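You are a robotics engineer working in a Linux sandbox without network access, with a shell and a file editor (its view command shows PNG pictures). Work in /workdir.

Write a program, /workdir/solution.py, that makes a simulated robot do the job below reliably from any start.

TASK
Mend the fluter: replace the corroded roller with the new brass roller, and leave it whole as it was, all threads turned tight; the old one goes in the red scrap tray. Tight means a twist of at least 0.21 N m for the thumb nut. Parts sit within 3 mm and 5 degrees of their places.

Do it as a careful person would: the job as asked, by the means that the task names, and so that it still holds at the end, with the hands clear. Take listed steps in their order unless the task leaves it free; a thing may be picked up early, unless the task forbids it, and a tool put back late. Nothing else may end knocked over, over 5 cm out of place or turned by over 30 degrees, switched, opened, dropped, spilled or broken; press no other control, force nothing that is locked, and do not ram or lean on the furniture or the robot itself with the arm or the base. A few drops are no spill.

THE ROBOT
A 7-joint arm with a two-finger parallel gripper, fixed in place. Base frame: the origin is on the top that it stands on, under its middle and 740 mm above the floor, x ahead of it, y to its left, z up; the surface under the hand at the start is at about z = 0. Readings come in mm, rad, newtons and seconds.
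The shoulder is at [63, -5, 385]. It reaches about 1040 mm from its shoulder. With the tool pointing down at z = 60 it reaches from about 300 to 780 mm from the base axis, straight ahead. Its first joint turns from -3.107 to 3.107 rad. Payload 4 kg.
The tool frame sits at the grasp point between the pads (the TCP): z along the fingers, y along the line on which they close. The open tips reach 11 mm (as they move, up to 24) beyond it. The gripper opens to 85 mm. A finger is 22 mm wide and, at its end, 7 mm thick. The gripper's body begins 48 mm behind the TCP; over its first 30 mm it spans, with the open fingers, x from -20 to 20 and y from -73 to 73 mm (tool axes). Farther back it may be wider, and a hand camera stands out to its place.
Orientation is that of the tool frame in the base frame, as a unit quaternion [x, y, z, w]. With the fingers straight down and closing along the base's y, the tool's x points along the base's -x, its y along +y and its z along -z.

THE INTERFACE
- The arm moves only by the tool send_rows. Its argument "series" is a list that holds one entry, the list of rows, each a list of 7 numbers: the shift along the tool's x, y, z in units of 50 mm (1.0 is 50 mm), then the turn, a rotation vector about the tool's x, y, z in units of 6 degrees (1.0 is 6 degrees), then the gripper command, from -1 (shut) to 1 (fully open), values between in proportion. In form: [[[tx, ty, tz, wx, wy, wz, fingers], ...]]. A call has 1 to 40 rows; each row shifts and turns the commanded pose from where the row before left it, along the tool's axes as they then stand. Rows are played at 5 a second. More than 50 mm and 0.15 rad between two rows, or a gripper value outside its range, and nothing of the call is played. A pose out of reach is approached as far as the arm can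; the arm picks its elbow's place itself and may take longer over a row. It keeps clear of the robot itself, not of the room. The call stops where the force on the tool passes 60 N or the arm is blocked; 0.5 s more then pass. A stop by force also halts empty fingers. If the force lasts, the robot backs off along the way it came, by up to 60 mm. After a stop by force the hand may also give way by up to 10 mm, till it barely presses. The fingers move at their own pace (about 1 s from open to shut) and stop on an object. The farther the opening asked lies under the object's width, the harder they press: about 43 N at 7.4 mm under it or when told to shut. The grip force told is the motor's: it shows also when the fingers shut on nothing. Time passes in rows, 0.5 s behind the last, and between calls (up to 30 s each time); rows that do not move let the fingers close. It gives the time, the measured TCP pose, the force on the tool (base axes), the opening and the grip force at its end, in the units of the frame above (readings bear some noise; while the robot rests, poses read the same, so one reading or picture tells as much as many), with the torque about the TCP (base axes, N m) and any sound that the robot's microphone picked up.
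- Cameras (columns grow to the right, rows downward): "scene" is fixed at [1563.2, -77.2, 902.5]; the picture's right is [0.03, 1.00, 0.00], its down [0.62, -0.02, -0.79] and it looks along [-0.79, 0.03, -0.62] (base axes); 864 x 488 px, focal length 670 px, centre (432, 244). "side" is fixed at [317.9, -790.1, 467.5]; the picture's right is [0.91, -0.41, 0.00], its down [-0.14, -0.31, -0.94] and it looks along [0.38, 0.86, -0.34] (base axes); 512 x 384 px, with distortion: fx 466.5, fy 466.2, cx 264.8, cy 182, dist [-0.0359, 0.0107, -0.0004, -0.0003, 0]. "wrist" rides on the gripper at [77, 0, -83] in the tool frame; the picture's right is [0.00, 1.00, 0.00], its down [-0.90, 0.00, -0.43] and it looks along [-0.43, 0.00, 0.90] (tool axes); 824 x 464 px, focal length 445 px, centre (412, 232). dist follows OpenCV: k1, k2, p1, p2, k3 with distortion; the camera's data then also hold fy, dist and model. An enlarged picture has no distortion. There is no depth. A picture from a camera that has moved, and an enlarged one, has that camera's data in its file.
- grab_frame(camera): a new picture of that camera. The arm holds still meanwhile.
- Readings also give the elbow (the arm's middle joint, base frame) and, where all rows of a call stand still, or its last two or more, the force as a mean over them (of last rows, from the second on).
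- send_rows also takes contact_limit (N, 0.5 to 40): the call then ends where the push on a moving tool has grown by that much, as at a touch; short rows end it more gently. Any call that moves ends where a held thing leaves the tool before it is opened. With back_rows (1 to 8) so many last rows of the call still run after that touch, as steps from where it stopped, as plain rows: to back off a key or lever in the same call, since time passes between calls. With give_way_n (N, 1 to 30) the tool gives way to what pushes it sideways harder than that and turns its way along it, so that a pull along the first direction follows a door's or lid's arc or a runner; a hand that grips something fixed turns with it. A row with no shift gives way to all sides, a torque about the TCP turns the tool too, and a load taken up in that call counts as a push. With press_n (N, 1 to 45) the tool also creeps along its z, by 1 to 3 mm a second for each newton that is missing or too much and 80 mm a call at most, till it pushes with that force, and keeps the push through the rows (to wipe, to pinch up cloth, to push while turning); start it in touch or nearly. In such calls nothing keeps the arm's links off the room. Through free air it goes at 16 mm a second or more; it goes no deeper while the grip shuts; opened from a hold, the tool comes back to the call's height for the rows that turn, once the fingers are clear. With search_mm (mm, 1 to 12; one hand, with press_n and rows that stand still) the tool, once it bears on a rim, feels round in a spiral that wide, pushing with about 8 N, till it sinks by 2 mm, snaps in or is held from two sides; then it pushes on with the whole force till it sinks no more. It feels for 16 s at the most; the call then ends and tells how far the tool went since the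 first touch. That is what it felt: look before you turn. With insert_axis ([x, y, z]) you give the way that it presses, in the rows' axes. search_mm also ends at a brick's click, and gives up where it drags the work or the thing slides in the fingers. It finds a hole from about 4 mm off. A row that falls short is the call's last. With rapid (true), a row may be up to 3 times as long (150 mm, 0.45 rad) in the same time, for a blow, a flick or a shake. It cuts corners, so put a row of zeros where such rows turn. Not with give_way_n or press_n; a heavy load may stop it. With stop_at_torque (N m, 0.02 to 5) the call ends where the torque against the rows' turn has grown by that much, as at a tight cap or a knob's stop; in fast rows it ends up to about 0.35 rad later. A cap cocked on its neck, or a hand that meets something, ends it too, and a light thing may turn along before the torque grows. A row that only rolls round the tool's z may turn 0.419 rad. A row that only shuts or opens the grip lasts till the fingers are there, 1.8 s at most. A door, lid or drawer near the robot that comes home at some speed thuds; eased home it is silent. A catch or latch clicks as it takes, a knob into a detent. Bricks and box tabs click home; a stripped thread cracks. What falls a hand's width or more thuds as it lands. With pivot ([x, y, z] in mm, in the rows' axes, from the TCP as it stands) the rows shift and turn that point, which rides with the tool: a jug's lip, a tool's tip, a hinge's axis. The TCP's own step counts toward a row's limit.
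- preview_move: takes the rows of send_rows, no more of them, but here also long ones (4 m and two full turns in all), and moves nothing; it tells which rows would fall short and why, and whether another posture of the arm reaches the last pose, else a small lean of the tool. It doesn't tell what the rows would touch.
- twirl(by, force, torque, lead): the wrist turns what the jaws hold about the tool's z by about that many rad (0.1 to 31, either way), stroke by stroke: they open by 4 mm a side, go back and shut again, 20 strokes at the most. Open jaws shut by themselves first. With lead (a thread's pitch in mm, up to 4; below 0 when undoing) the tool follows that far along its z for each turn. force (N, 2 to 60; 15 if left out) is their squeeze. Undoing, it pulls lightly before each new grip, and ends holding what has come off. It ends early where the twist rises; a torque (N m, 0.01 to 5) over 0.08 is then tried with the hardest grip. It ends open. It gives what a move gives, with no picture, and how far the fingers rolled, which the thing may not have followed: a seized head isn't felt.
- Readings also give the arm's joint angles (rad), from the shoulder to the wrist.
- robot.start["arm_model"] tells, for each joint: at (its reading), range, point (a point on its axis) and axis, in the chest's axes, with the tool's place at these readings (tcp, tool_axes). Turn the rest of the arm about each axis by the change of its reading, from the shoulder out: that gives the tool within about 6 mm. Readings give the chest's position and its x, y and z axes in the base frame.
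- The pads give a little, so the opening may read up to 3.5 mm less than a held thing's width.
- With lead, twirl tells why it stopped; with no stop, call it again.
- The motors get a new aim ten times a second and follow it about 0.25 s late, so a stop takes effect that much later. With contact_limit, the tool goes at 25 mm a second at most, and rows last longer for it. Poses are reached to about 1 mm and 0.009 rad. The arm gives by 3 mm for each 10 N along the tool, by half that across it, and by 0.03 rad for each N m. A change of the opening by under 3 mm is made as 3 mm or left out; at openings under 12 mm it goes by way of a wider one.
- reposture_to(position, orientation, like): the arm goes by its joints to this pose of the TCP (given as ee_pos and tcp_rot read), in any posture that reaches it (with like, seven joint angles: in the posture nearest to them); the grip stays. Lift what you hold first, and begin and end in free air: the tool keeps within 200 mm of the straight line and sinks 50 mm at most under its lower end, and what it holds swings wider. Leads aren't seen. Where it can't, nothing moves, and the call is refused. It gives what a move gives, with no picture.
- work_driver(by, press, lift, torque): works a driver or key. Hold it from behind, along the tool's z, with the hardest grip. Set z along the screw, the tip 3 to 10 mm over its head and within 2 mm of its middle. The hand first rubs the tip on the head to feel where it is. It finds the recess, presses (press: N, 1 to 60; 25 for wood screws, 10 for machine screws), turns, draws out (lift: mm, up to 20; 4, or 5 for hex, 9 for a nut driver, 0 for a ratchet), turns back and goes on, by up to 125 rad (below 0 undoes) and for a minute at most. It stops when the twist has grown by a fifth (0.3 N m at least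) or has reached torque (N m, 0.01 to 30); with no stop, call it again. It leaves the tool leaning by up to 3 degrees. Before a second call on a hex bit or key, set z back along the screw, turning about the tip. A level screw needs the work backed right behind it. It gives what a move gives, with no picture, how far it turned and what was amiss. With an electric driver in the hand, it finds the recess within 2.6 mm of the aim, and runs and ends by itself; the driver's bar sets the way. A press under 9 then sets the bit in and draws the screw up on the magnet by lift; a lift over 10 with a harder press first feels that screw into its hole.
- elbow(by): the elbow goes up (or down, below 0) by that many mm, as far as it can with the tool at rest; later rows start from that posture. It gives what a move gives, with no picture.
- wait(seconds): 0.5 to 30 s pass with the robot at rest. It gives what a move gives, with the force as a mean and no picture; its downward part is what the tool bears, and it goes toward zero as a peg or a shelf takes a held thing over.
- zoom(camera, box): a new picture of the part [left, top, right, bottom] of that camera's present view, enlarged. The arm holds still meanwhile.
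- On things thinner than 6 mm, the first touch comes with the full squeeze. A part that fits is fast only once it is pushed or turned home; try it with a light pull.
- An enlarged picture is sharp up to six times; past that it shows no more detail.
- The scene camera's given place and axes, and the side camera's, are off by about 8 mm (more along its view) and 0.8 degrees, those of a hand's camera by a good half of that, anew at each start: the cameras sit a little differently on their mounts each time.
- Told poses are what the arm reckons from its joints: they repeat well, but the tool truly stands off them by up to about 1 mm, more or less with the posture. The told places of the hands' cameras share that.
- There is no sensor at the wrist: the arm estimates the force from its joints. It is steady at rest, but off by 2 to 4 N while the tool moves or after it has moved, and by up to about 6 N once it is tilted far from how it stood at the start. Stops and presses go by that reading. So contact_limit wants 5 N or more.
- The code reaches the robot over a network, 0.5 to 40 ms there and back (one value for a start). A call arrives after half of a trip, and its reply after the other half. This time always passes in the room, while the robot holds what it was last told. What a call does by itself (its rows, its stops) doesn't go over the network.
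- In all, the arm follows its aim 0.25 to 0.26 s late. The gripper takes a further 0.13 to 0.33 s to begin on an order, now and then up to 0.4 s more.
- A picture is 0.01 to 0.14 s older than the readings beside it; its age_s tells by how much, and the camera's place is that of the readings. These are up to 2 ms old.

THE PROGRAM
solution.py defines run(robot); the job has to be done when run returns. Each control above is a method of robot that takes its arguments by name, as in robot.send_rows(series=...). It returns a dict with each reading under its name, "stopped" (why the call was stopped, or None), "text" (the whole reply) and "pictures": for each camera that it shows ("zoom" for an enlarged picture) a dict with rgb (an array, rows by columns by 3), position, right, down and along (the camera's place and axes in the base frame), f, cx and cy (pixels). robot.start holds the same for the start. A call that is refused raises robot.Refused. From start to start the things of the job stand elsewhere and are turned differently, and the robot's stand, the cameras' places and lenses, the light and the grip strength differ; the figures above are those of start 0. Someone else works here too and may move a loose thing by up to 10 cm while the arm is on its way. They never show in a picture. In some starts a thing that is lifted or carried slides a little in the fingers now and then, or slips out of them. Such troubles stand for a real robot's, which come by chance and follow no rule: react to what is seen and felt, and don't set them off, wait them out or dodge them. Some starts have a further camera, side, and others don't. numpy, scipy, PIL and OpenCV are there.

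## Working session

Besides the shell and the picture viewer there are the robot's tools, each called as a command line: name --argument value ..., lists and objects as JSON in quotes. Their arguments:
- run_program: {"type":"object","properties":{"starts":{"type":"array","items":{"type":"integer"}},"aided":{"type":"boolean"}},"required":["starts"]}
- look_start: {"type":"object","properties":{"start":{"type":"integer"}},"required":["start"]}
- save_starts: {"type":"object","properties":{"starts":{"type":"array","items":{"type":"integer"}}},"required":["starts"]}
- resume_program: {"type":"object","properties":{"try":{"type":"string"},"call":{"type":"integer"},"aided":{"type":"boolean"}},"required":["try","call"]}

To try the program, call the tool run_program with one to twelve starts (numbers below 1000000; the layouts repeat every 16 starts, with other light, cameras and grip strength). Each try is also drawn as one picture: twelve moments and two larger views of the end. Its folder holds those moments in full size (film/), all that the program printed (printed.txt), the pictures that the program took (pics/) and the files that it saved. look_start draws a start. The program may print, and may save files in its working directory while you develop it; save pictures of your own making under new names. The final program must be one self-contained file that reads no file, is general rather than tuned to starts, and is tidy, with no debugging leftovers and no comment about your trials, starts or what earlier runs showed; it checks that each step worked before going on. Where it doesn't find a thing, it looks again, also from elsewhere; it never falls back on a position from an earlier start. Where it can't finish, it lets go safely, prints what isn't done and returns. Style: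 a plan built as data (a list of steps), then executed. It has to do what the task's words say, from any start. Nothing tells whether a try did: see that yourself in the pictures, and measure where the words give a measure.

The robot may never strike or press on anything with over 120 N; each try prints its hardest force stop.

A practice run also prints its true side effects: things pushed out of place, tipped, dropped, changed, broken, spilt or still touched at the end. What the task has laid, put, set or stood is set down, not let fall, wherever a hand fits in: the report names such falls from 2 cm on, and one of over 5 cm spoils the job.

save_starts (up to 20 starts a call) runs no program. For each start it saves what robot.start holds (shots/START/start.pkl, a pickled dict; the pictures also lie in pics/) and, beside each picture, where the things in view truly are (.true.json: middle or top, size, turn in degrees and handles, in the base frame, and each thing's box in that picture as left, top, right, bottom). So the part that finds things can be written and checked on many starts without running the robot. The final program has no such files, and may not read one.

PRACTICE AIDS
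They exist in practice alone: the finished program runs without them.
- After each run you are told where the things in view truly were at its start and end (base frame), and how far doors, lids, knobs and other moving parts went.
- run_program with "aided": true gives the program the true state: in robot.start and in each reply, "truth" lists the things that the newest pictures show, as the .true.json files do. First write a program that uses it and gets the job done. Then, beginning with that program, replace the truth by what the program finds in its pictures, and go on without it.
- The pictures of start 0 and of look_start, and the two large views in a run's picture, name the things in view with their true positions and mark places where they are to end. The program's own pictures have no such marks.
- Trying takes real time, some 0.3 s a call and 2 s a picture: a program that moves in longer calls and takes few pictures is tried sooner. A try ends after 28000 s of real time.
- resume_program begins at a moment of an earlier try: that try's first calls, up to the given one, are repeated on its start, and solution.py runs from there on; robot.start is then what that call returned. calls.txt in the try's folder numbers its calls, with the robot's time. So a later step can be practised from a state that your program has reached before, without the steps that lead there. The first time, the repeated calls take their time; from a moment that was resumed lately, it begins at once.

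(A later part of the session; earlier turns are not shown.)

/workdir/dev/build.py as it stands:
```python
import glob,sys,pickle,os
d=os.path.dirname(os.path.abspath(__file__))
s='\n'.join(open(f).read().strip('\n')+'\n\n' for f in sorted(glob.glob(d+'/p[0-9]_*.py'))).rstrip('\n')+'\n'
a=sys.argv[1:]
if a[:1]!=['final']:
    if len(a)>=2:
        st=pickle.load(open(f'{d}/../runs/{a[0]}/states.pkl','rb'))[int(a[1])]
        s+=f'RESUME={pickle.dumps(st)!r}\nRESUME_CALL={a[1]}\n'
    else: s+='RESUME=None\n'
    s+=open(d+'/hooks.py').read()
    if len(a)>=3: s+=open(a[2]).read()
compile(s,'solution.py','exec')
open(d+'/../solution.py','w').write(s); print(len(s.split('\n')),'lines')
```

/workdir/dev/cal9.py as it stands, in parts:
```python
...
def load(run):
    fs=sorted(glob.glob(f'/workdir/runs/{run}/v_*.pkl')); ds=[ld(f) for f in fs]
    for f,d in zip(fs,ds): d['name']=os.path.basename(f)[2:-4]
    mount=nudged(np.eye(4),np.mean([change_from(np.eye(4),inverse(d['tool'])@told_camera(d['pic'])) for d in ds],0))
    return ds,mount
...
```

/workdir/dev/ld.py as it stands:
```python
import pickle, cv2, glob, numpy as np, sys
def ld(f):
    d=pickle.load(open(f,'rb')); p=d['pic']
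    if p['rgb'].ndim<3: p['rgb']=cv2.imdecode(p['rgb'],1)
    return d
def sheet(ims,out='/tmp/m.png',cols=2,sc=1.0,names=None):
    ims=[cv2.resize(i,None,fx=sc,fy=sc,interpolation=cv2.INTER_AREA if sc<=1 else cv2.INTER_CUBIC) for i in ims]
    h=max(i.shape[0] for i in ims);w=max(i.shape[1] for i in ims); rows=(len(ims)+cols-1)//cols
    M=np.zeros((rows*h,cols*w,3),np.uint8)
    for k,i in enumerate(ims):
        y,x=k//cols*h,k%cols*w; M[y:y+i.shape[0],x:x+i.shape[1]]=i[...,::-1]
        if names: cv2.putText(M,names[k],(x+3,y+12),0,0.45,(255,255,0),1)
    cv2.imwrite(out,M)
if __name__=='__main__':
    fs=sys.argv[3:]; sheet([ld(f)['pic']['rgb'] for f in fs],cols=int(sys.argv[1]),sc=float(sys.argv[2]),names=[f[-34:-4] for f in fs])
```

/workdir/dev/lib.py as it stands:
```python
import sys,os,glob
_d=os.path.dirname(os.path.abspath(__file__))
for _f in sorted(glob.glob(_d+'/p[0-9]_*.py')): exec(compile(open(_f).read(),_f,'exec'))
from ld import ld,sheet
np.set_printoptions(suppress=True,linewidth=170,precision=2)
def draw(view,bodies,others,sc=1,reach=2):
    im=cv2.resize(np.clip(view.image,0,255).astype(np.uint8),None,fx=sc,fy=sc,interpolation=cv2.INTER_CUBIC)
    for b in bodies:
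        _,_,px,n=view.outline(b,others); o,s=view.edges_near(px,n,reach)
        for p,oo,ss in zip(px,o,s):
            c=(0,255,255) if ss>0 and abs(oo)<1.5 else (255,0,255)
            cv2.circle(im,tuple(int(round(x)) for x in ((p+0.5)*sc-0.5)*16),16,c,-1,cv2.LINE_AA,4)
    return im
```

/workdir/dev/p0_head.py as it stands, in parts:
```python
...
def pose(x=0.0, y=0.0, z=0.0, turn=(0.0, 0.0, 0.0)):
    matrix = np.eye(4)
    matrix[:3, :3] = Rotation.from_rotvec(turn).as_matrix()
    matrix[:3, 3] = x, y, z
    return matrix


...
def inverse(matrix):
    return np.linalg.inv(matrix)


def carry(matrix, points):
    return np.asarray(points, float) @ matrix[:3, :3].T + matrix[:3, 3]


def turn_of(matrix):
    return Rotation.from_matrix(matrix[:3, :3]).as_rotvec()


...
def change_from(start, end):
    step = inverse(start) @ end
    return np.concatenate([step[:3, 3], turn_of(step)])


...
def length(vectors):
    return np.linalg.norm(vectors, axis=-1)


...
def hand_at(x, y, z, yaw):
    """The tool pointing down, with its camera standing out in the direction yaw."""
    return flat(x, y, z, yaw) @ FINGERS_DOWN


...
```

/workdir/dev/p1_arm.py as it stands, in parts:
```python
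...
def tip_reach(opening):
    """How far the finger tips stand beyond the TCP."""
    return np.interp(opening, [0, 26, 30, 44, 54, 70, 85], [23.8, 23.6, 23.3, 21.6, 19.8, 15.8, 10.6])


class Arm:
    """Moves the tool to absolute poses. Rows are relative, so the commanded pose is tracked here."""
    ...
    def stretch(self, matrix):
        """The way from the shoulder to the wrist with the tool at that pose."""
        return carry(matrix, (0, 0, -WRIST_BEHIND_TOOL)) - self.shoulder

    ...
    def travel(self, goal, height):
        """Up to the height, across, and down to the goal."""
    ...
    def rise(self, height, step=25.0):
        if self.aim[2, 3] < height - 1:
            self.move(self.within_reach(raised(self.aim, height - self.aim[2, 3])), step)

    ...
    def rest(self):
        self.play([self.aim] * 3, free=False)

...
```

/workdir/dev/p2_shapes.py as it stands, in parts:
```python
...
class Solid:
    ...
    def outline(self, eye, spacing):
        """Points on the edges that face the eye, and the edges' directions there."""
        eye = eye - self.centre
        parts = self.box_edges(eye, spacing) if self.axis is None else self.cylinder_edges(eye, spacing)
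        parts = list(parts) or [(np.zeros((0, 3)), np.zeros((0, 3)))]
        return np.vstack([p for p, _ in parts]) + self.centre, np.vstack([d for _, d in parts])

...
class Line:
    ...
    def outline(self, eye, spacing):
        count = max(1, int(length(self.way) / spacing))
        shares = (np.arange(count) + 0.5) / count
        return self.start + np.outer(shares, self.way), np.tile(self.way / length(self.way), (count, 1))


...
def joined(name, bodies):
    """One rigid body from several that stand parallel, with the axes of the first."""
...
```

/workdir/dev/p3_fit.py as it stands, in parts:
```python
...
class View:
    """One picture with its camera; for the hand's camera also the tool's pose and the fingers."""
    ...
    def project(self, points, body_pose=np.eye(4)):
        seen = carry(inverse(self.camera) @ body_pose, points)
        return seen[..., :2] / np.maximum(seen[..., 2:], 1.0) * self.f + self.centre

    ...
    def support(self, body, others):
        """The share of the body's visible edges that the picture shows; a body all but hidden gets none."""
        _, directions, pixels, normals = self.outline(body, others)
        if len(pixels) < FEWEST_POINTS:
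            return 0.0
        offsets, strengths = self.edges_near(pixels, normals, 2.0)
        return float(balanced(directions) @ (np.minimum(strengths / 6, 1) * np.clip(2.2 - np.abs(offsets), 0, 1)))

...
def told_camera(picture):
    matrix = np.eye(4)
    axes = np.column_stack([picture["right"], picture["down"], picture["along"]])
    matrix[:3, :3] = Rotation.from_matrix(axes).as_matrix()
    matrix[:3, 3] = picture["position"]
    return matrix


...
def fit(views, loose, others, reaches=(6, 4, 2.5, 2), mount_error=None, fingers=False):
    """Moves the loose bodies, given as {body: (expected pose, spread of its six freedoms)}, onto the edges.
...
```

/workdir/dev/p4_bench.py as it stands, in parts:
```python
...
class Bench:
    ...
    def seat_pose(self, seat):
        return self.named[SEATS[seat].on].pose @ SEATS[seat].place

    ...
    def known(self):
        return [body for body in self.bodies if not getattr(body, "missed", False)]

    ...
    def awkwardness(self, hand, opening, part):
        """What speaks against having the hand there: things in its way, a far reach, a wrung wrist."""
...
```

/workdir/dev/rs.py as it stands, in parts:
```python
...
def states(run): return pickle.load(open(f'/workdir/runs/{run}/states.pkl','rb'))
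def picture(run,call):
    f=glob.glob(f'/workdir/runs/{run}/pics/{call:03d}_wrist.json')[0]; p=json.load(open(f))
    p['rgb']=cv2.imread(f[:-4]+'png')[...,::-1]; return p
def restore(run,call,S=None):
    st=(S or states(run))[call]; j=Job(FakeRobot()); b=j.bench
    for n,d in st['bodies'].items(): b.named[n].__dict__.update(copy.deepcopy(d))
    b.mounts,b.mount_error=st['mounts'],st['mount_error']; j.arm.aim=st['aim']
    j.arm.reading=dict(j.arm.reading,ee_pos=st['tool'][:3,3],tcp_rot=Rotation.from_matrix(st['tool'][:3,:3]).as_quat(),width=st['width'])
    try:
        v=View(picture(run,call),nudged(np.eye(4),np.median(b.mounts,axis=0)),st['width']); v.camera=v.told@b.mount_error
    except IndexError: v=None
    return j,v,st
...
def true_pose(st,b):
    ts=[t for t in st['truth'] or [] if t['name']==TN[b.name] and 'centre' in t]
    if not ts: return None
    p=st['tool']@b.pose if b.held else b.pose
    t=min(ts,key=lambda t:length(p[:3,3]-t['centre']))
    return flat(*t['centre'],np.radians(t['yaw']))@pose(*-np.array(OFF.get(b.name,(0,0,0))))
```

View /tmp/m.png

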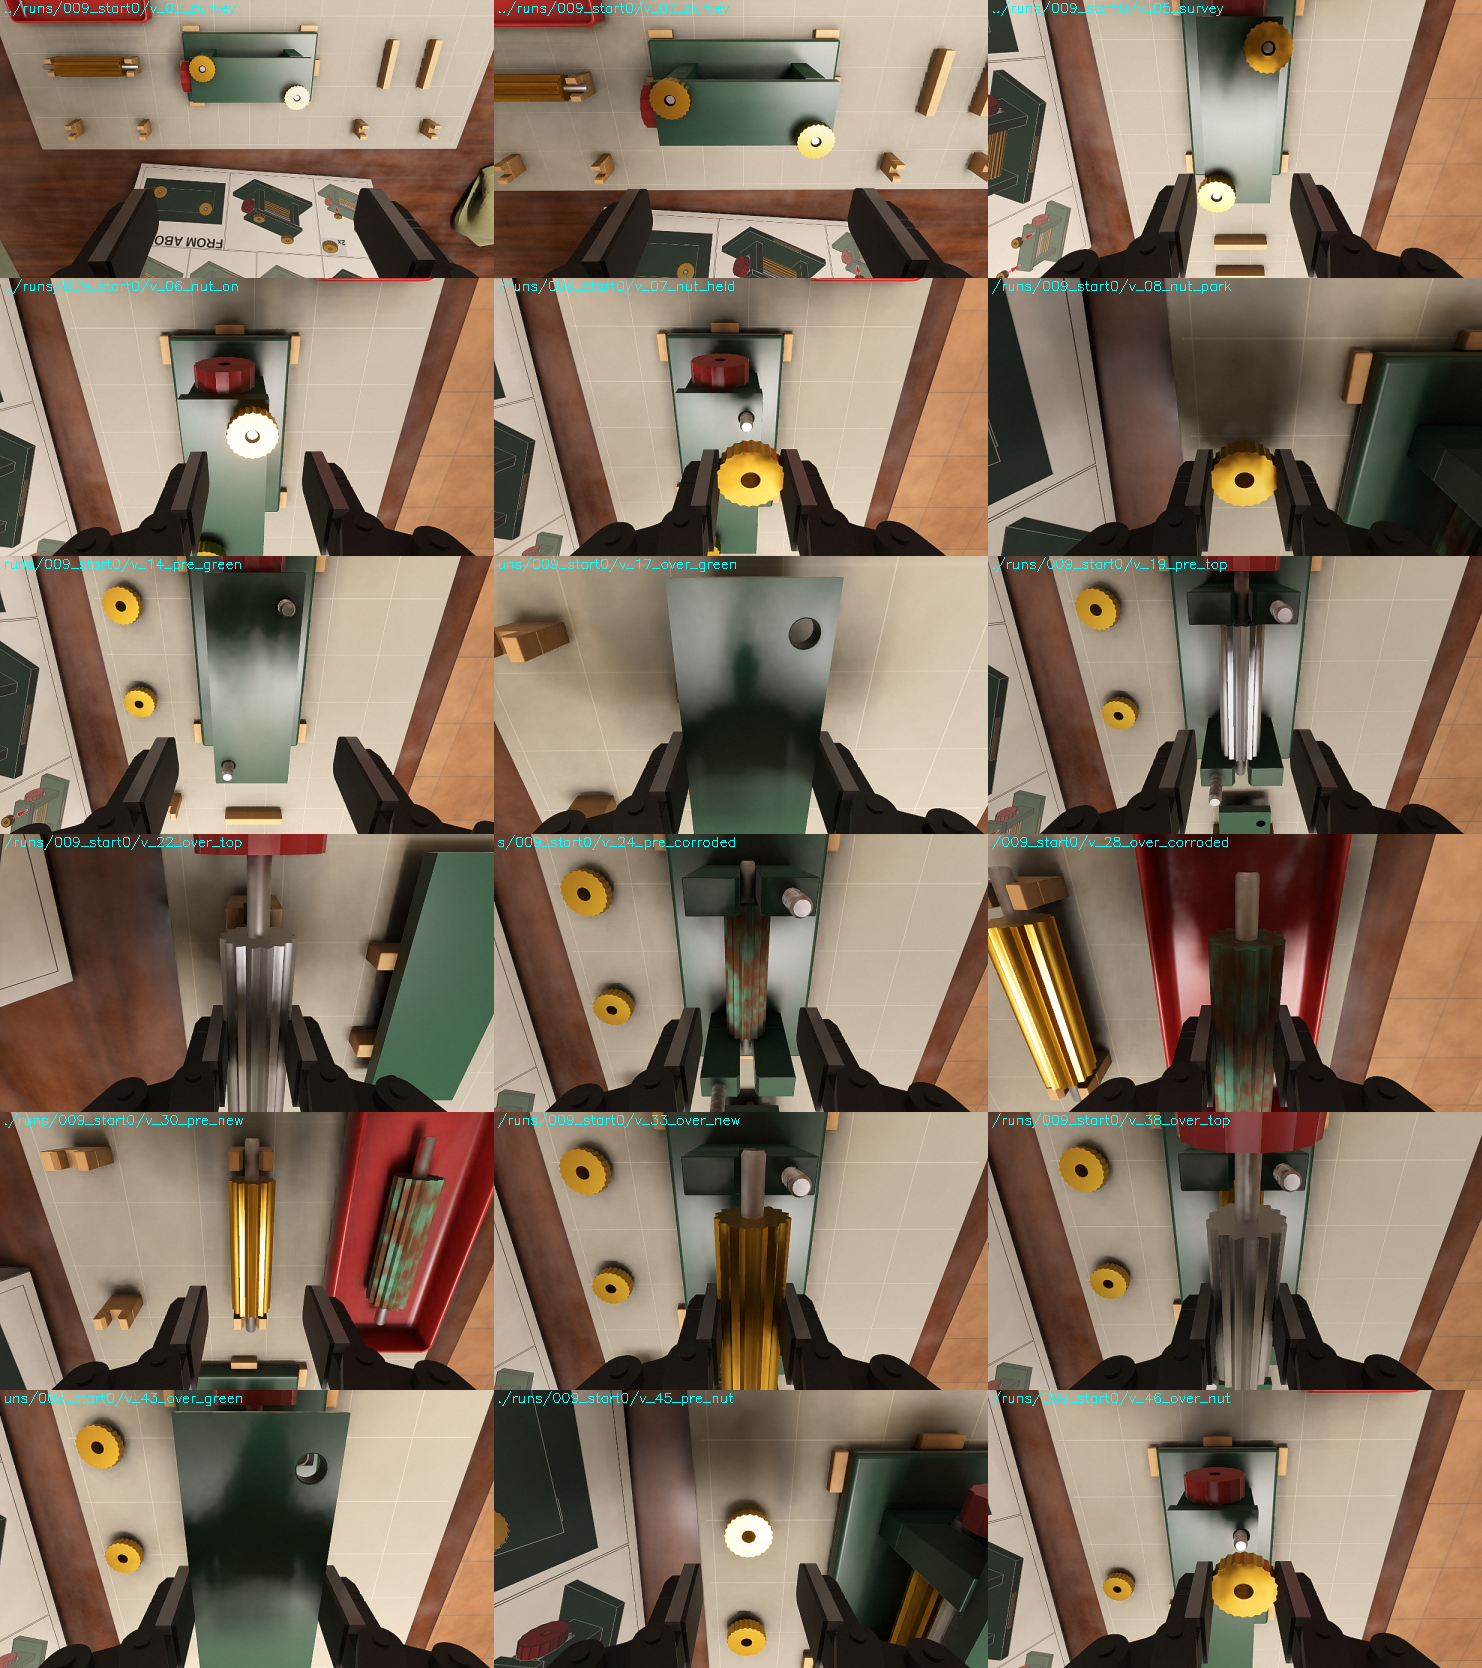

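```bash
cd /workdir/dev && python3 - <<'E'
s=open('rs.py').read()
a=s.index('def picture'); b=s.index('def restore')
s=s[:a]+'''def picture(run,call):
    calls=[int(l.split()[0]) for l in open(f'/workdir/runs/{run}/calls.txt') if 'grab_frame' in l]
    fs=sorted((f for f in glob.glob(f'/workdir/runs/{run}/pics/*.json') if 'true' not in f and not os.path.basename(f).startswith('000')),key=lambda f:int(os.path.basename(f).split('_')[0]))
    if call not in calls: raise IndexError
    f=fs[calls.index(call)-len(calls)]; p=json.load(open(f))
    p['rgb']=cv2.imread(f[:-4]+'png')[...,::-1]; return p
'''+s[b:]
open('rs.py','w').write(s)
E
python3 - <<'E'
from rs import *
ims=[]
for run,call in (('011_start1',158),('011_start1',160),('011_start1',191),('011_start1',194),('011_start0',154)):
    j,v,st=restore(run,call); b=j.bench
    b.tray.pose=true_pose(st,b.tray); ims.append(draw(v,[b.tray],b.known())); print(v.support(b.tray,b.known()))
j,v,st=restore('011_start1',114); b=j.bench; y=b.named['yoke']; ims.append(draw(v,[y],b.known())); print(v.support(y,b.known()))
sheet(ims,cols=2)
j,v,st=restore('011_start1',160); b=j.bench; p=j.held
for tw in p.kind.twins:
    h=b.seat_pose('scrap tray')@tw@inverse(p.pose); print(np.degrees(turn_of(tw)),b.awkwardness(h,33.4,p),length(j.arm.stretch(h)))
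E
```

```text
0.4568514475927622
0.2261197614846339
0.6783749492580375
0.49245604388555747
0.6896797053186421
0.32346842557019934
[-24.   0.   0.] 85.85458740742385 669.9989733895804
[-18.   0.   0.] 61.46409685234342 687.6761700283514
[-12.   0.   0.] 37.06007124291028 707.4210951789349
[-6.  0.  0.] 28.076320162761817 728.8587633024258
[0. 0. 0.] 15.040982139052366 751.620010762452
[6. 0. 0.] 51.321940594829535 775.3502690853662
[12.  0.  0.] 75.91829626528252 799.7151316581748
[18.  0.  0.] 112.66723215161889 824.4033833187738
[24.  0.  0.] 149.42089155148193 849.1281837230101
```

View /tmp/m.png

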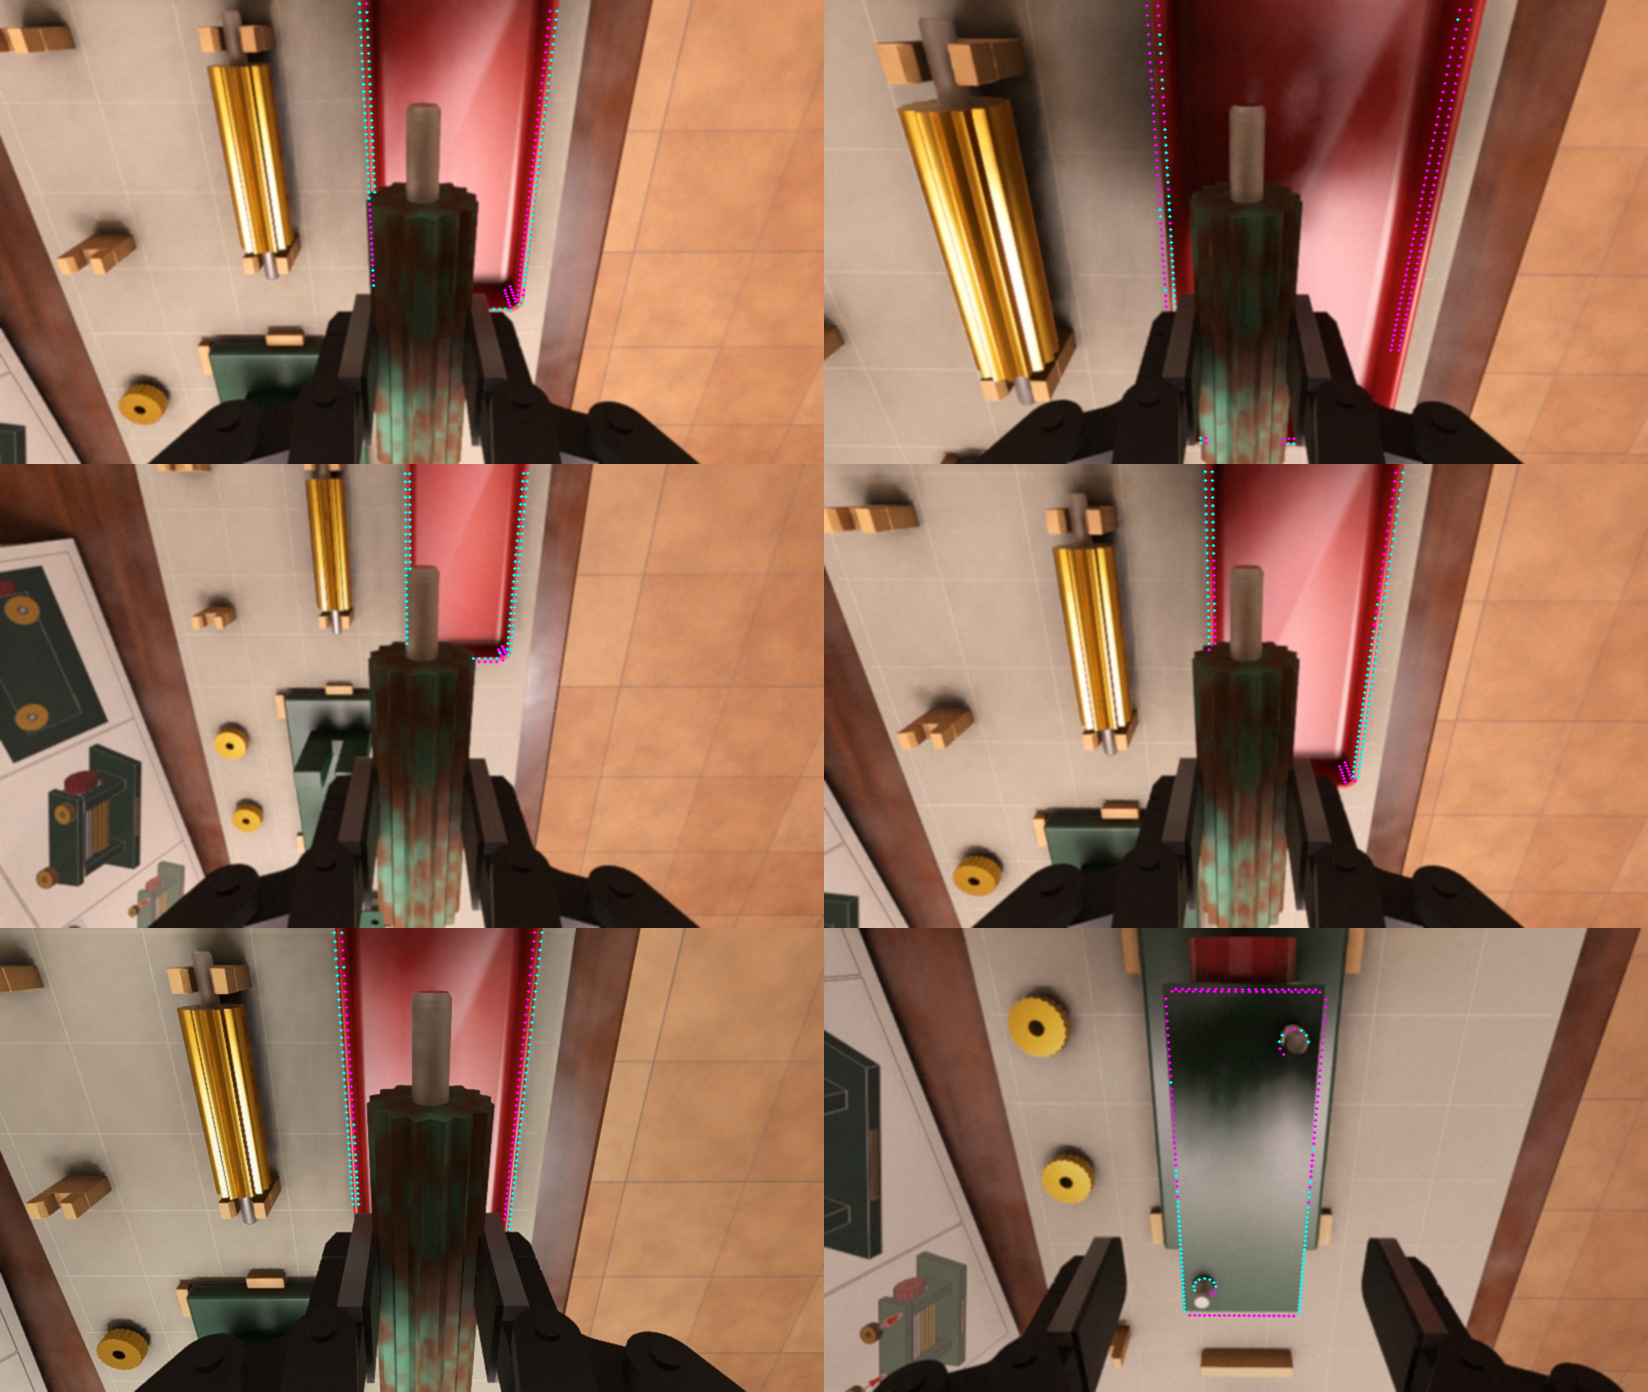

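```bash
cd /workdir/dev && python3 - <<'E'
from rs import *
ims=[]
for run in ('011_start1','011_start0'):
  S=states(run)
  for call in sorted(S):
    j,v,st=restore(run,call,S); b=j.bench
    if v is None or call<9: continue
    p=picture(run,call)
    w=joined('w',[b.board,b.frame]); w.pose=b.board.pose.copy(); oth=[x for x in b.known() if x not in (b.board,b.frame)]
    n=len(v.outline(w,oth)[0])
    fit([v],{w:(w.pose,(3,3,3,1e-4,1e-4,.002))},oth,(6,4,2.5,2))
    print(run,call,'age',p.get('age_s'),n,'%.2f'%v.support(w,oth),change_from(b.board.pose,w.pose)[:3],carry(inverse(b.board.pose),st['tool'][:3,3]).round(0), 'aim-tool',(st['aim']-st['tool'])[:3,3], 'told', (v.tool-st['tool'])[:3,3])
j,v,st=restore('011_start1',114); b=j.bench; ims.append(draw(v,b.known(),b.known(),2))
sheet(ims,cols=1)
E
```

```text
011_start1 10 age 0.125 565 0.87 [-0.77 -1.36 -0.11] [ 55. -17. 184.] aim-tool [-0.41 -0.25  0.41] told [0.21 0.05 0.37]
011_start1 49 age 0.125 316 0.72 [-0.28 -0.86  0.46] [ 45. 106.  56.] aim-tool [ 0.53 -0.07 -0.71] told [0.12 0.12 0.05]
011_start1 55 age 0.117 352 0.78 [-0.23 -0.14 -1.78] [ 45. 106.  95.] aim-tool [0.53 0.37 0.35] told [ 0.14  0.44 -0.01]
011_start1 58 age 0.122 449 0.78 [-0.32 -0.25 -0.26] [-55.  17. 185.] aim-tool [ 0.77 -0.44 -0.09] told [0.08 0.26 0.14]
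011_start1 103 age 0.127 333 0.79 [-0.74 -0.22 -0.12] [-45. 105.  57.] aim-tool [ 0.44  0.1  -1.7 ] told [-0.08 -0.06  0.07]
011_start1 111 age 0.103 354 0.81 [-0.49  0.03  0.19] [-45. 105.  95.] aim-tool [ 0.34  0.37 -0.27] told [-0.04 -0.1   0.36]
011_start1 114 age 0.126 471 0.88 [ 2.8  -0.05 -0.72] [  0.  -0. 167.] aim-tool [-0.17 -0.34 -0.26] told [-0.08  0.51  0.04]
011_start1 122 age 0.109 139 0.70 [0.55 0.2  0.2 ] [-235.   -5.   68.] aim-tool [0.06 0.18 0.  ] told [0.14 0.13 0.17]
011_start1 128 age 0.129 342 0.87 [ 0.26 -0.1  -0.45] [-236.   -5.  102.] aim-tool [0.06 0.44 0.18] told [ 0.05  0.24 -0.15]
011_start1 132 age 0.132 496 0.88 [-0.02 -0.17  0.1 ] [  0.   0. 145.] aim-tool [ 0.31 -0.19  0.09] told [-0.04  0.16 -0.18]
011_start1 140 age 0.113 122 0.70 [ 0.82 -0.32  0.88] [-234.   94.   74.] aim-tool [-0.57 -0.52  0.45] told [-0.2   0.22 -0.03]
011_start1 146 age 0.113 164 0.84 [ 0.28 -0.27 -0.19] [-234.   95.  106.] aim-tool [-0.12 -0.96 -0.18] told [0.06 0.   0.06]
011_start1 150 age 0.102 529 0.92 [ 0.3   0.05 -0.08] [ -1.   0. 120.] aim-tool [ 0.14  0.57 -0.61] told [ 0.05  0.05 -0.08]
011_start1 158 age 0.112 251 0.83 [ 0.74 -0.29 -0.27] [204. -87. 159.] aim-tool [0.3  0.31 0.28] told [ 0.28  0.36 -0.01]
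011_start1 160 age 0.131 97 0.85 [ 1.55 -1.41  3.19] [209. -89.  74.] aim-tool [ 0.53 -0.76 -0.33] told [ 0.18 -0.15  0.33]
011_start1 166 age 0.127 95 0.69 [ 1.39 -0.75 -0.1 ] [226.  95.  74.] aim-tool [ 0.07 -0.37  0.05] told [-0.06  0.2  -0.13]
011_start1 174 age 0.108 139 0.81 [ 0.8  -0.53  0.95] [225.  95. 106.] aim-tool [-0.4  -0.32 -0.08] told [ 0.04  0.24 -0.11]
011_start1 182 age 0.129 273 0.82 [ 0.87 -0.61 -0.16] [202. -89. 158.] aim-tool [0.4  0.19 0.49] told [-0.07  0.03 -0.17]
011_start1 185 age 0.103 789 0.84 [-1.73 -0.37 -0.29] [172. -80. 290.] aim-tool [-0.15  0.45  0.18] told [-0.18 -0.5   0.01]
011_start1 188 age 0.118 253 0.82 [ 0.62  0.35 -0.56] [204. -87. 159.] aim-tool [-0.06  0.01  0.16] told [-0.08 -0.15 -0.08]
011_start1 191 age 0.116 369 0.83 [ 0.08 -0.32 -0.99] [182. -71. 290.] aim-tool [ 0.   -0.26  0.18] told [ 0.3   0.05 -0.07]
011_start1 194 age 0.11 240 0.86 [ 0.65  0.33 -0.16] [212. -79. 159.] aim-tool [0.13 0.18 0.29] told [ 0.    0.45 -0.05]
011_start1 196 age 0.11 102 0.78 [ 1.27 -0.62  1.39] [219. -79.  74.] aim-tool [-0.32 -0.41  0.12] told [-0.2   0.03 -0.04]
011_start1 213 age 0.105 104 0.75 [0.29 0.2  0.45] [ 254. -103.  162.] aim-tool [0.29 0.12 0.49] told [0.05 0.12 0.14]
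011_start1 221 age 0.116 139 0.81 [ 0.97 -0.43  1.52] [226.  96. 105.] aim-tool [0.08 0.03 0.3 ] told [-0.02  0.    0.03]
011_start1 224 age 0.123 575 0.87 [-0.53 -1.4   1.09] [226.  40. 290.] aim-tool [-0.12 -0.02  0.07] told [ 0.02 -0.32  0.01]
011_start1 227 age 0.13 232 0.67 [ 0.43  0.23 -0.25] [222.  29.  94.] aim-tool [ 0.65 -0.24  0.41] told [ 0.03 -0.01 -0.22]
011_start1 234 age 0.115 681 0.86 [-1.72 -0.14 -0.36] [222.  10. 289.] aim-tool [-0.11 -0.27  0.77] told [-0.52 -0.54 -0.01]
011_start1 237 age 0.131 236 0.69 [ 0.47 -0.08  0.11] [220.  28.  96.] aim-tool [-0.56 -0.16 -0.66] told [0.26 0.22 0.26]
011_start0 10 age 0.047 598 0.93 [-0.25  0.03 -0.27] [ 56. -17. 184.] aim-tool [-0.52 -0.77  0.58] told [ 0.03 -0.11 -0.  ]
011_start0 53 age 0.025 390 0.95 [-0.46 -0.24 -0.07] [ 45. 105. 192.] aim-tool [-0.01  0.05  0.37] told [ 0.07 -0.05 -0.06]
011_start0 56 age 0.022 593 0.95 [ 0.28  0.17 -0.08] [ 46.  40. 290.] aim-tool [-0.3  -0.28  0.38] told [0.12 0.22 0.22]
011_start0 59 age 0.029 398 0.89 [-0.16 -0.1  -1.1 ] [ 44. 105.  95.] aim-tool [-0.28  0.23  0.32] told [ 0.08 -0.19 -0.18]
011_start0 62 age 0.017 339 0.82 [ 0.08 -0.52  0.38] [-55.  17. 184.] aim-tool [-0.05 -0.56  0.43] told [ 0.   -0.12  0.07]
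011_start0 101 age 0.018 320 0.74 [-0.42 -0.25 -1.05] [-45. 105.  56.] aim-tool [ 0.37 -0.08 -0.98] told [-0.24 -0.35 -0.03]
011_start0 107 age 0.037 331 0.87 [-0.51 -0.42 -0.62] [-46. 105.  95.] aim-tool [0.1  0.54 0.09] told [ 0.03 -0.13 -0.13]
011_start0 110 age 0.027 459 0.87 [-0.71 -0.21 -0.37] [ -0.  -1. 167.] aim-tool [-0.45  0.25  0.36] told [-0.11 -0.48 -0.08]
011_start0 118 age 0.039 89 0.83 [-0.01  1.26 -2.17] [-236.   -6.   68.] aim-tool [-0.08  0.75  0.  ] told [ 0.06 -0.42 -0.09]
011_start0 124 age 0.04 321 0.87 [ 0.28 -0.85 -0.67] [-235.   -5.  102.] aim-tool [0.01 0.21 0.27] told [-0.06 -0.22 -0.5 ]
011_start0 128 age 0.046 485 0.89 [ 0.23 -0.17 -0.4 ] [ -1.  -1. 144.] aim-tool [-0.28  0.21  0.45] told [ 0.18 -0.23 -0.34]
011_start0 136 age 0.016 116 0.77 [ 0.4  -1.26  0.55] [-235.   95.   73.] aim-tool [-0.29 -0.07  0.72] told [-0.04 -0.11 -0.25]
011_start0 142 age 0.02 153 0.87 [ 0.07 -1.   -0.17] [-235.   95.  106.] aim-tool [0.16 0.02 0.  ] told [ 0.12 -0.21 -0.08]
011_start0 146 age 0.019 505 0.88 [ 0.4   0.12 -0.  ] [  0.  -0. 119.] aim-tool [ 0.   -0.51  0.1 ] told [ 0.07 -0.33 -0.01]
011_start0 154 age 0.019 171 0.87 [ 0.06  0.18 -0.56] [219. -97. 159.] aim-tool [ 0.25 -0.87  0.02] told [-0.04 -0.33 -0.19]
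011_start0 156 age 0.044 69 0.87 [ 0.41 -0.37  0.78] [ 220. -104.   74.] aim-tool [ 0.2  -0.24  0.15] told [ 0.15 -0.47  0.18]
011_start0 162 age 0.023 104 0.93 [ 0.24  0.38 -0.03] [ 215. -106.   99.] aim-tool [0.53 0.04 0.22] told [ 0.19 -0.35 -0.04]
011_start0 166 age 0.027 242 0.76 [-0.28 -0.48 -0.14] [225.  -5. 106.] aim-tool [-0.14 -0.4  -0.09] told [-0.05 -0.32 -0.14]
011_start0 174 age 0.041 341 0.92 [-0.05 -0.16 -0.73] [  0.  -0. 123.] aim-tool [ 0.4  -0.39  1.27] told [-0.   -0.12 -0.11]
011_start0 181 age 0.035 503 0.88 [-0.05 -0.04 -0.68] [ -0.  -1. 119.] aim-tool [-0.03  0.26  0.02] told [-0.12  0.04 -0.32]
011_start0 185 age 0.033 155 0.88 [-0.04 -0.87 -0.14] [-235.   94.  106.] aim-tool [ 0.29 -0.07  0.24] told [-0.12 -0.07 -0.15]
011_start0 193 age 0.039 347 0.96 [ 0.12 -0.34 -0.54] [ -0.  -1. 130.] aim-tool [0.01 0.12 0.47] told [ 0.17 -0.08  0.24]
011_start0 199 age 0.041 483 0.90 [ 0.06 -0.06 -0.51] [  0.  -1. 145.] aim-tool [ 0.1  -0.22 -0.24] told [ 0.33 -0.04 -0.06]
011_start0 203 age 0.04 322 0.88 [-0.28 -0.69 -0.37] [-235.   -6.  102.] aim-tool [ 0.25 -0.08  0.08] told [-0.35 -0.28 -0.12]
011_start0 211 age 0.034 145 0.93 [ 0.14 -0.13 -0.71] [  1.  -1. 136.] aim-tool [-0.4  -0.11  0.58] told [-0.02  0.06 -0.05]
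011_start0 217 age 0.043 465 0.91 [-0.75 -0.06 -0.61] [  1.  -1. 167.] aim-tool [-0.84 -0.2  -0.05] told [-0.24 -0.1  -0.04]
011_start0 220 age 0.037 396 0.87 [-0.6  -0.42 -0.61] [ 44. 105.  95.] aim-tool [ 0.4  -0.36  0.01] told [ 0.43 -0.08  0.04]
011_start0 227 age 0.015 624 0.87 [ 0.16  0.46 -0.98] [ 55. -19. 164.] aim-tool [-0.4   0.38  0.66] told [ 0.1   0.09 -0.13]
011_start0 233 age 0.033 566 0.94 [-0.02  0.18 -0.28] [ 55. -18. 193.] aim-tool [-0.2  -0.01  0.29] told [0.08 0.15 0.09]
011_start0 251 age 0.014 607 0.93 [-0.04  0.06 -0.46] [ 54. -17. 185.] aim-tool [0.3  0.27 0.21] told [ 0.08  0.19 -0.05]
011_start0 254 age 0.028 329 0.83 [-0.48 -0.71 -0.68] [-46. 105.  95.] aim-tool [0.71 0.22 0.33] told [ 0.09  0.2  -0.28]
011_start0 261 age 0.03 354 0.87 [-0.66  0.08 -0.9 ] [-56.  16. 164.] aim-tool [0.41 0.63 0.6 ] told [ 0.36  0.22 -0.14]
011_start0 267 age 0.033 344 0.94 [-0.06 -0.42  0.19] [-55.  16. 192.] aim-tool [-0.43 -0.05  0.59] told [0.04 0.42 0.22]
011_start0 293 age 0.04 337 0.94 [-0.75  0.39 -0.7 ] [-55.  16. 184.] aim-tool [-0.17  0.25  0.78] told [ 0.15 -0.08  0.08]
```

View /tmp/m.png

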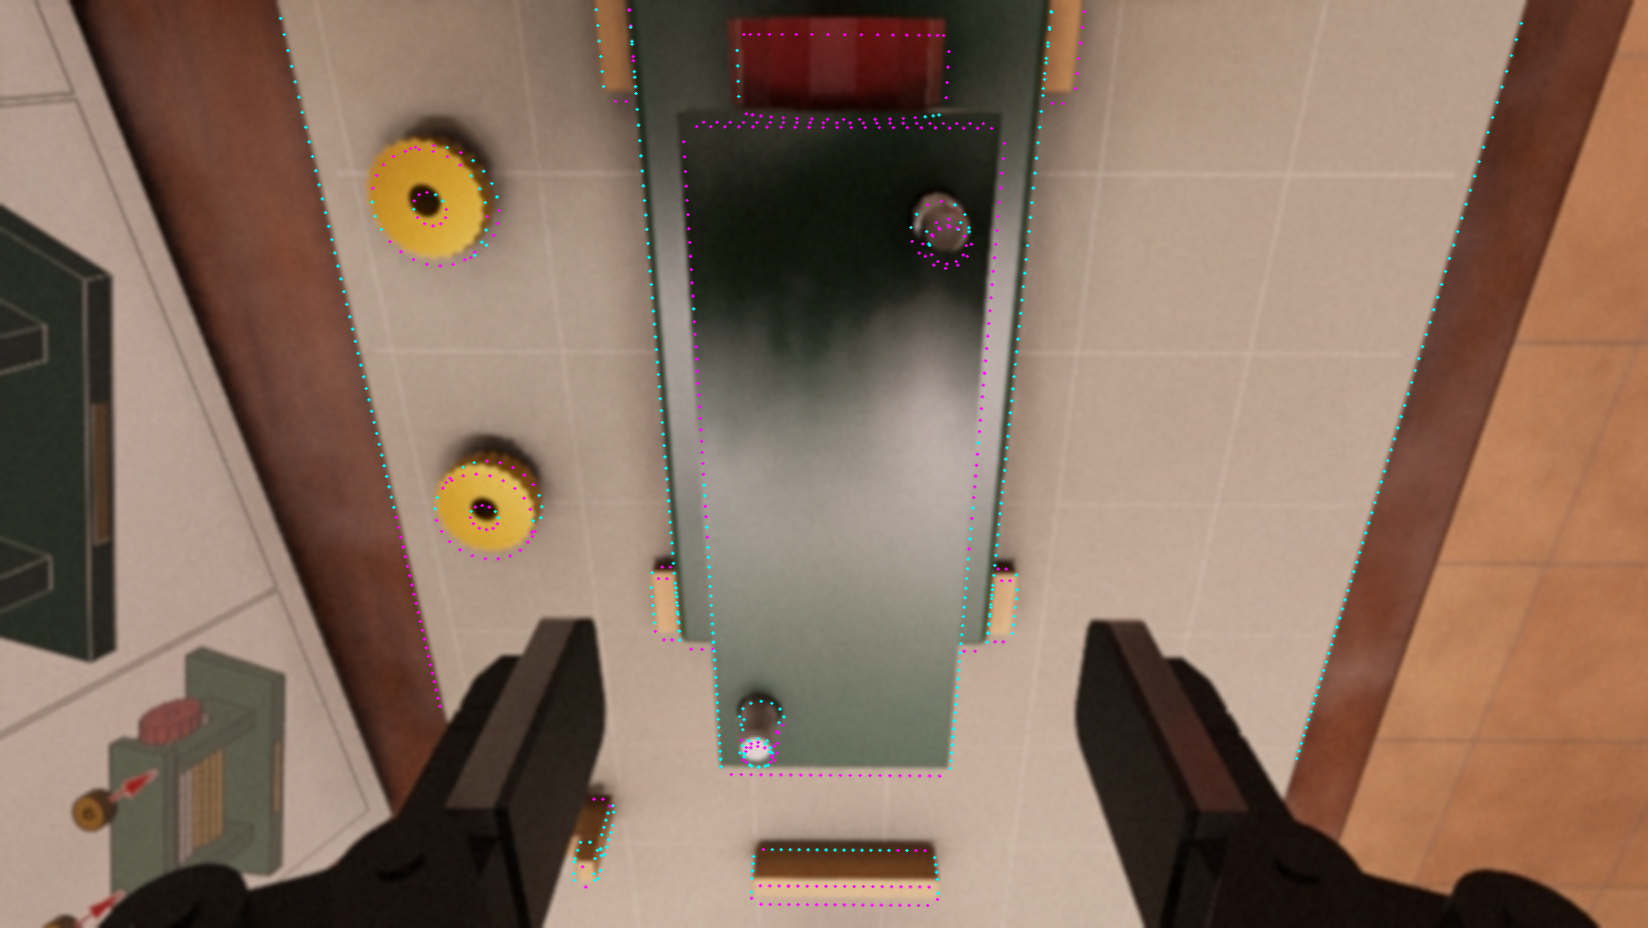

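```bash
cd /workdir/dev && cat > x_fingers.py <<'E'
def run(robot):
    a=Arm(robot); a.rise(340)
    cam=told_camera(robot.start['pictures']['side'])
    goal=hand_at(620,-250,300,0); d=goal[:3,3]-cam[:3,3]; yaw=np.arctan2(d[1],d[0])
    for op,dy in ((34,0),(70,0),(34,-np.pi/2)):
        a.opening=op; a.travel(hand_at(620,-250,400,yaw+dy),400); a.rest(); a.rest()
        v=View(robot.start['pictures']['side']); c=v.project(carry(a.pose,[(0,0,-45)]))[0]
        r=robot.zoom(camera='side',box=[int(c[0]-100),int(c[1]-75),int(c[0]+100),int(c[1]+75)])
        pickle.dump(dict(pic=r['pictures']['zoom'],tool=a.pose,width=a.width),open(f'z_{op}_{int(dy)}.pkl','wb'))
E
python3 - <<'E'
s=open('build.py').read()
s=s.replace("if len(a)>=2:","if len(a)>=2 and a[0]!='-':")
open('build.py','w').write(s)
E
python3 build.py - - x_fingers.py
```

```text
1314 lines
```

run_program --starts '[0]' --aided true

```text
start 0: the program crashed; ended at 8 s after 6 calls; force stops 0; side effects: none; picture: runs/012_start0/film.png
truly, at the start (base frame, mm): new brass roller middle [722.0, 49.0, 33.0], turned 45.0 degrees; top roller middle [565.0, -99.0, 72.0], turned 45.0 degrees; green yoke middle [559.0, -106.0, 88.0], turned 45.0 degrees; thumb nut middle [508.0, -133.0, 106.0], turned 45.0 degrees; thumb nut middle [610.0, -79.0, 106.0], turned 45.0 degrees; corroded roller middle [558.0, -106.0, 46.0], turned 45.0 degrees; red scrap tray top [792.0, -21.0, 13.0], turned 45.0 degrees; fluter leaflet middle [353.0, 88.0, 133.0], turned 40.0 degrees
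truly, at the end (base frame, mm): new brass roller middle [722.0, 49.0, 33.0], turned 45.0 degrees; top roller middle [565.0, -99.0, 72.0], turned 45.0 degrees; green yoke middle [559.0, -106.0, 88.0], turned 45.0 degrees; thumb nut middle [508.0, -133.0, 106.0], turned 45.0 degrees; thumb nut middle [610.0, -79.0, 106.0], turned 45.0 degrees; corroded roller middle [558.0, -106.0, 46.0], turned 45.0 degrees; red scrap tray top [792.0, -21.0, 13.0], turned 45.0 degrees; fluter frame middle [559.0, -106.0, 60.0], turned 45.0 degrees; fluter work board middle [569.0, -117.0, 20.0], turned 45.0 degrees
Traceback (most recent call last):
  File "solution.py", line 1312, in run
    r=robot.zoom(camera='side',box=[int(c[0]-100),int(c[1]-75),int(c[0]+100),int(c[1]+75)])
Refused: -45 is not a number from 0 to 384
```

```bash
cd /workdir/dev && sed -i 's/hand_at(620,-250,400,yaw+dy),400/hand_at(620,-250,200,yaw+dy),200/' x_fingers.py && python3 build.py - - x_fingers.py
```

```text
1314 lines
```

run_program --starts '[0]' --aided true

```text
start 0: the program ran to its end; ended at 16 s after 12 calls; force stops 0; side effects: none; picture: runs/013_start0/film.png
truly, at the start (base frame, mm): new brass roller middle [722.0, 49.0, 33.0], turned 45.0 degrees; top roller middle [565.0, -99.0, 72.0], turned 45.0 degrees; green yoke middle [559.0, -106.0, 88.0], turned 45.0 degrees; thumb nut middle [508.0, -133.0, 106.0], turned 45.0 degrees; thumb nut middle [610.0, -79.0, 106.0], turned 45.0 degrees; corroded roller middle [558.0, -106.0, 46.0], turned 45.0 degrees; red scrap tray top [792.0, -21.0, 13.0], turned 45.0 degrees; fluter leaflet middle [353.0, 88.0, 133.0], turned 40.0 degrees
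truly, at the end (base frame, mm): new brass roller middle [722.0, 49.0, 33.0], turned 45.0 degrees; top roller middle [565.0, -99.0, 72.0], turned 45.0 degrees; green yoke middle [559.0, -106.0, 88.0], turned 45.0 degrees; thumb nut middle [508.0, -133.0, 106.0], turned 45.0 degrees; thumb nut middle [610.0, -79.0, 106.0], turned 45.0 degrees; corroded roller middle [558.0, -106.0, 46.0], turned 45.0 degrees; red scrap tray top [792.0, -21.0, 13.0], turned 45.0 degrees; fluter frame middle [559.0, -106.0, 60.0], turned 45.0 degrees; fluter work board middle [569.0, -117.0, 20.0], turned 45.0 degrees; red scrap tray middle [792.0, -21.0, 22.0], turned 45.0 degrees; fluter leaflet middle [353.0, 88.0, 133.0], turned 40.0 degrees
```

```bash
cd /workdir/dev && python3 - <<'E'
from lib import *
import pickle
ims=[]
for f in ('z_34_0','z_70_0','z_34_-1'):
    d=pickle.load(open(f'../runs/013_start0/{f}.pkl','rb')); v=View(d['pic']); im=d['pic']['rgb'].copy()
    im=(255*(im/255.)**0.55).astype(np.uint8)
    tip=tip_reach(d['width'])
    for z in range(0,-131,-10):
        for y in range(-80,81,10):
            p=v.project(carry(d['tool'],[(0,y,tip+z) if '-1' not in f else (y,0,tip+z)]))[0]; cv2.circle(im,(int(p[0]),int(p[1])),2 if y%50==0 or z%50==0 else 1,(0,255,0),-1)
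    ims.append(im); print(im.shape,d['width'])
sheet(ims,cols=2,sc=900/ims[0].shape[1])
E
```

```text
(384, 512, 3) 34.0
(384, 512, 3) 70.0
(384, 512, 3) 34.0
```

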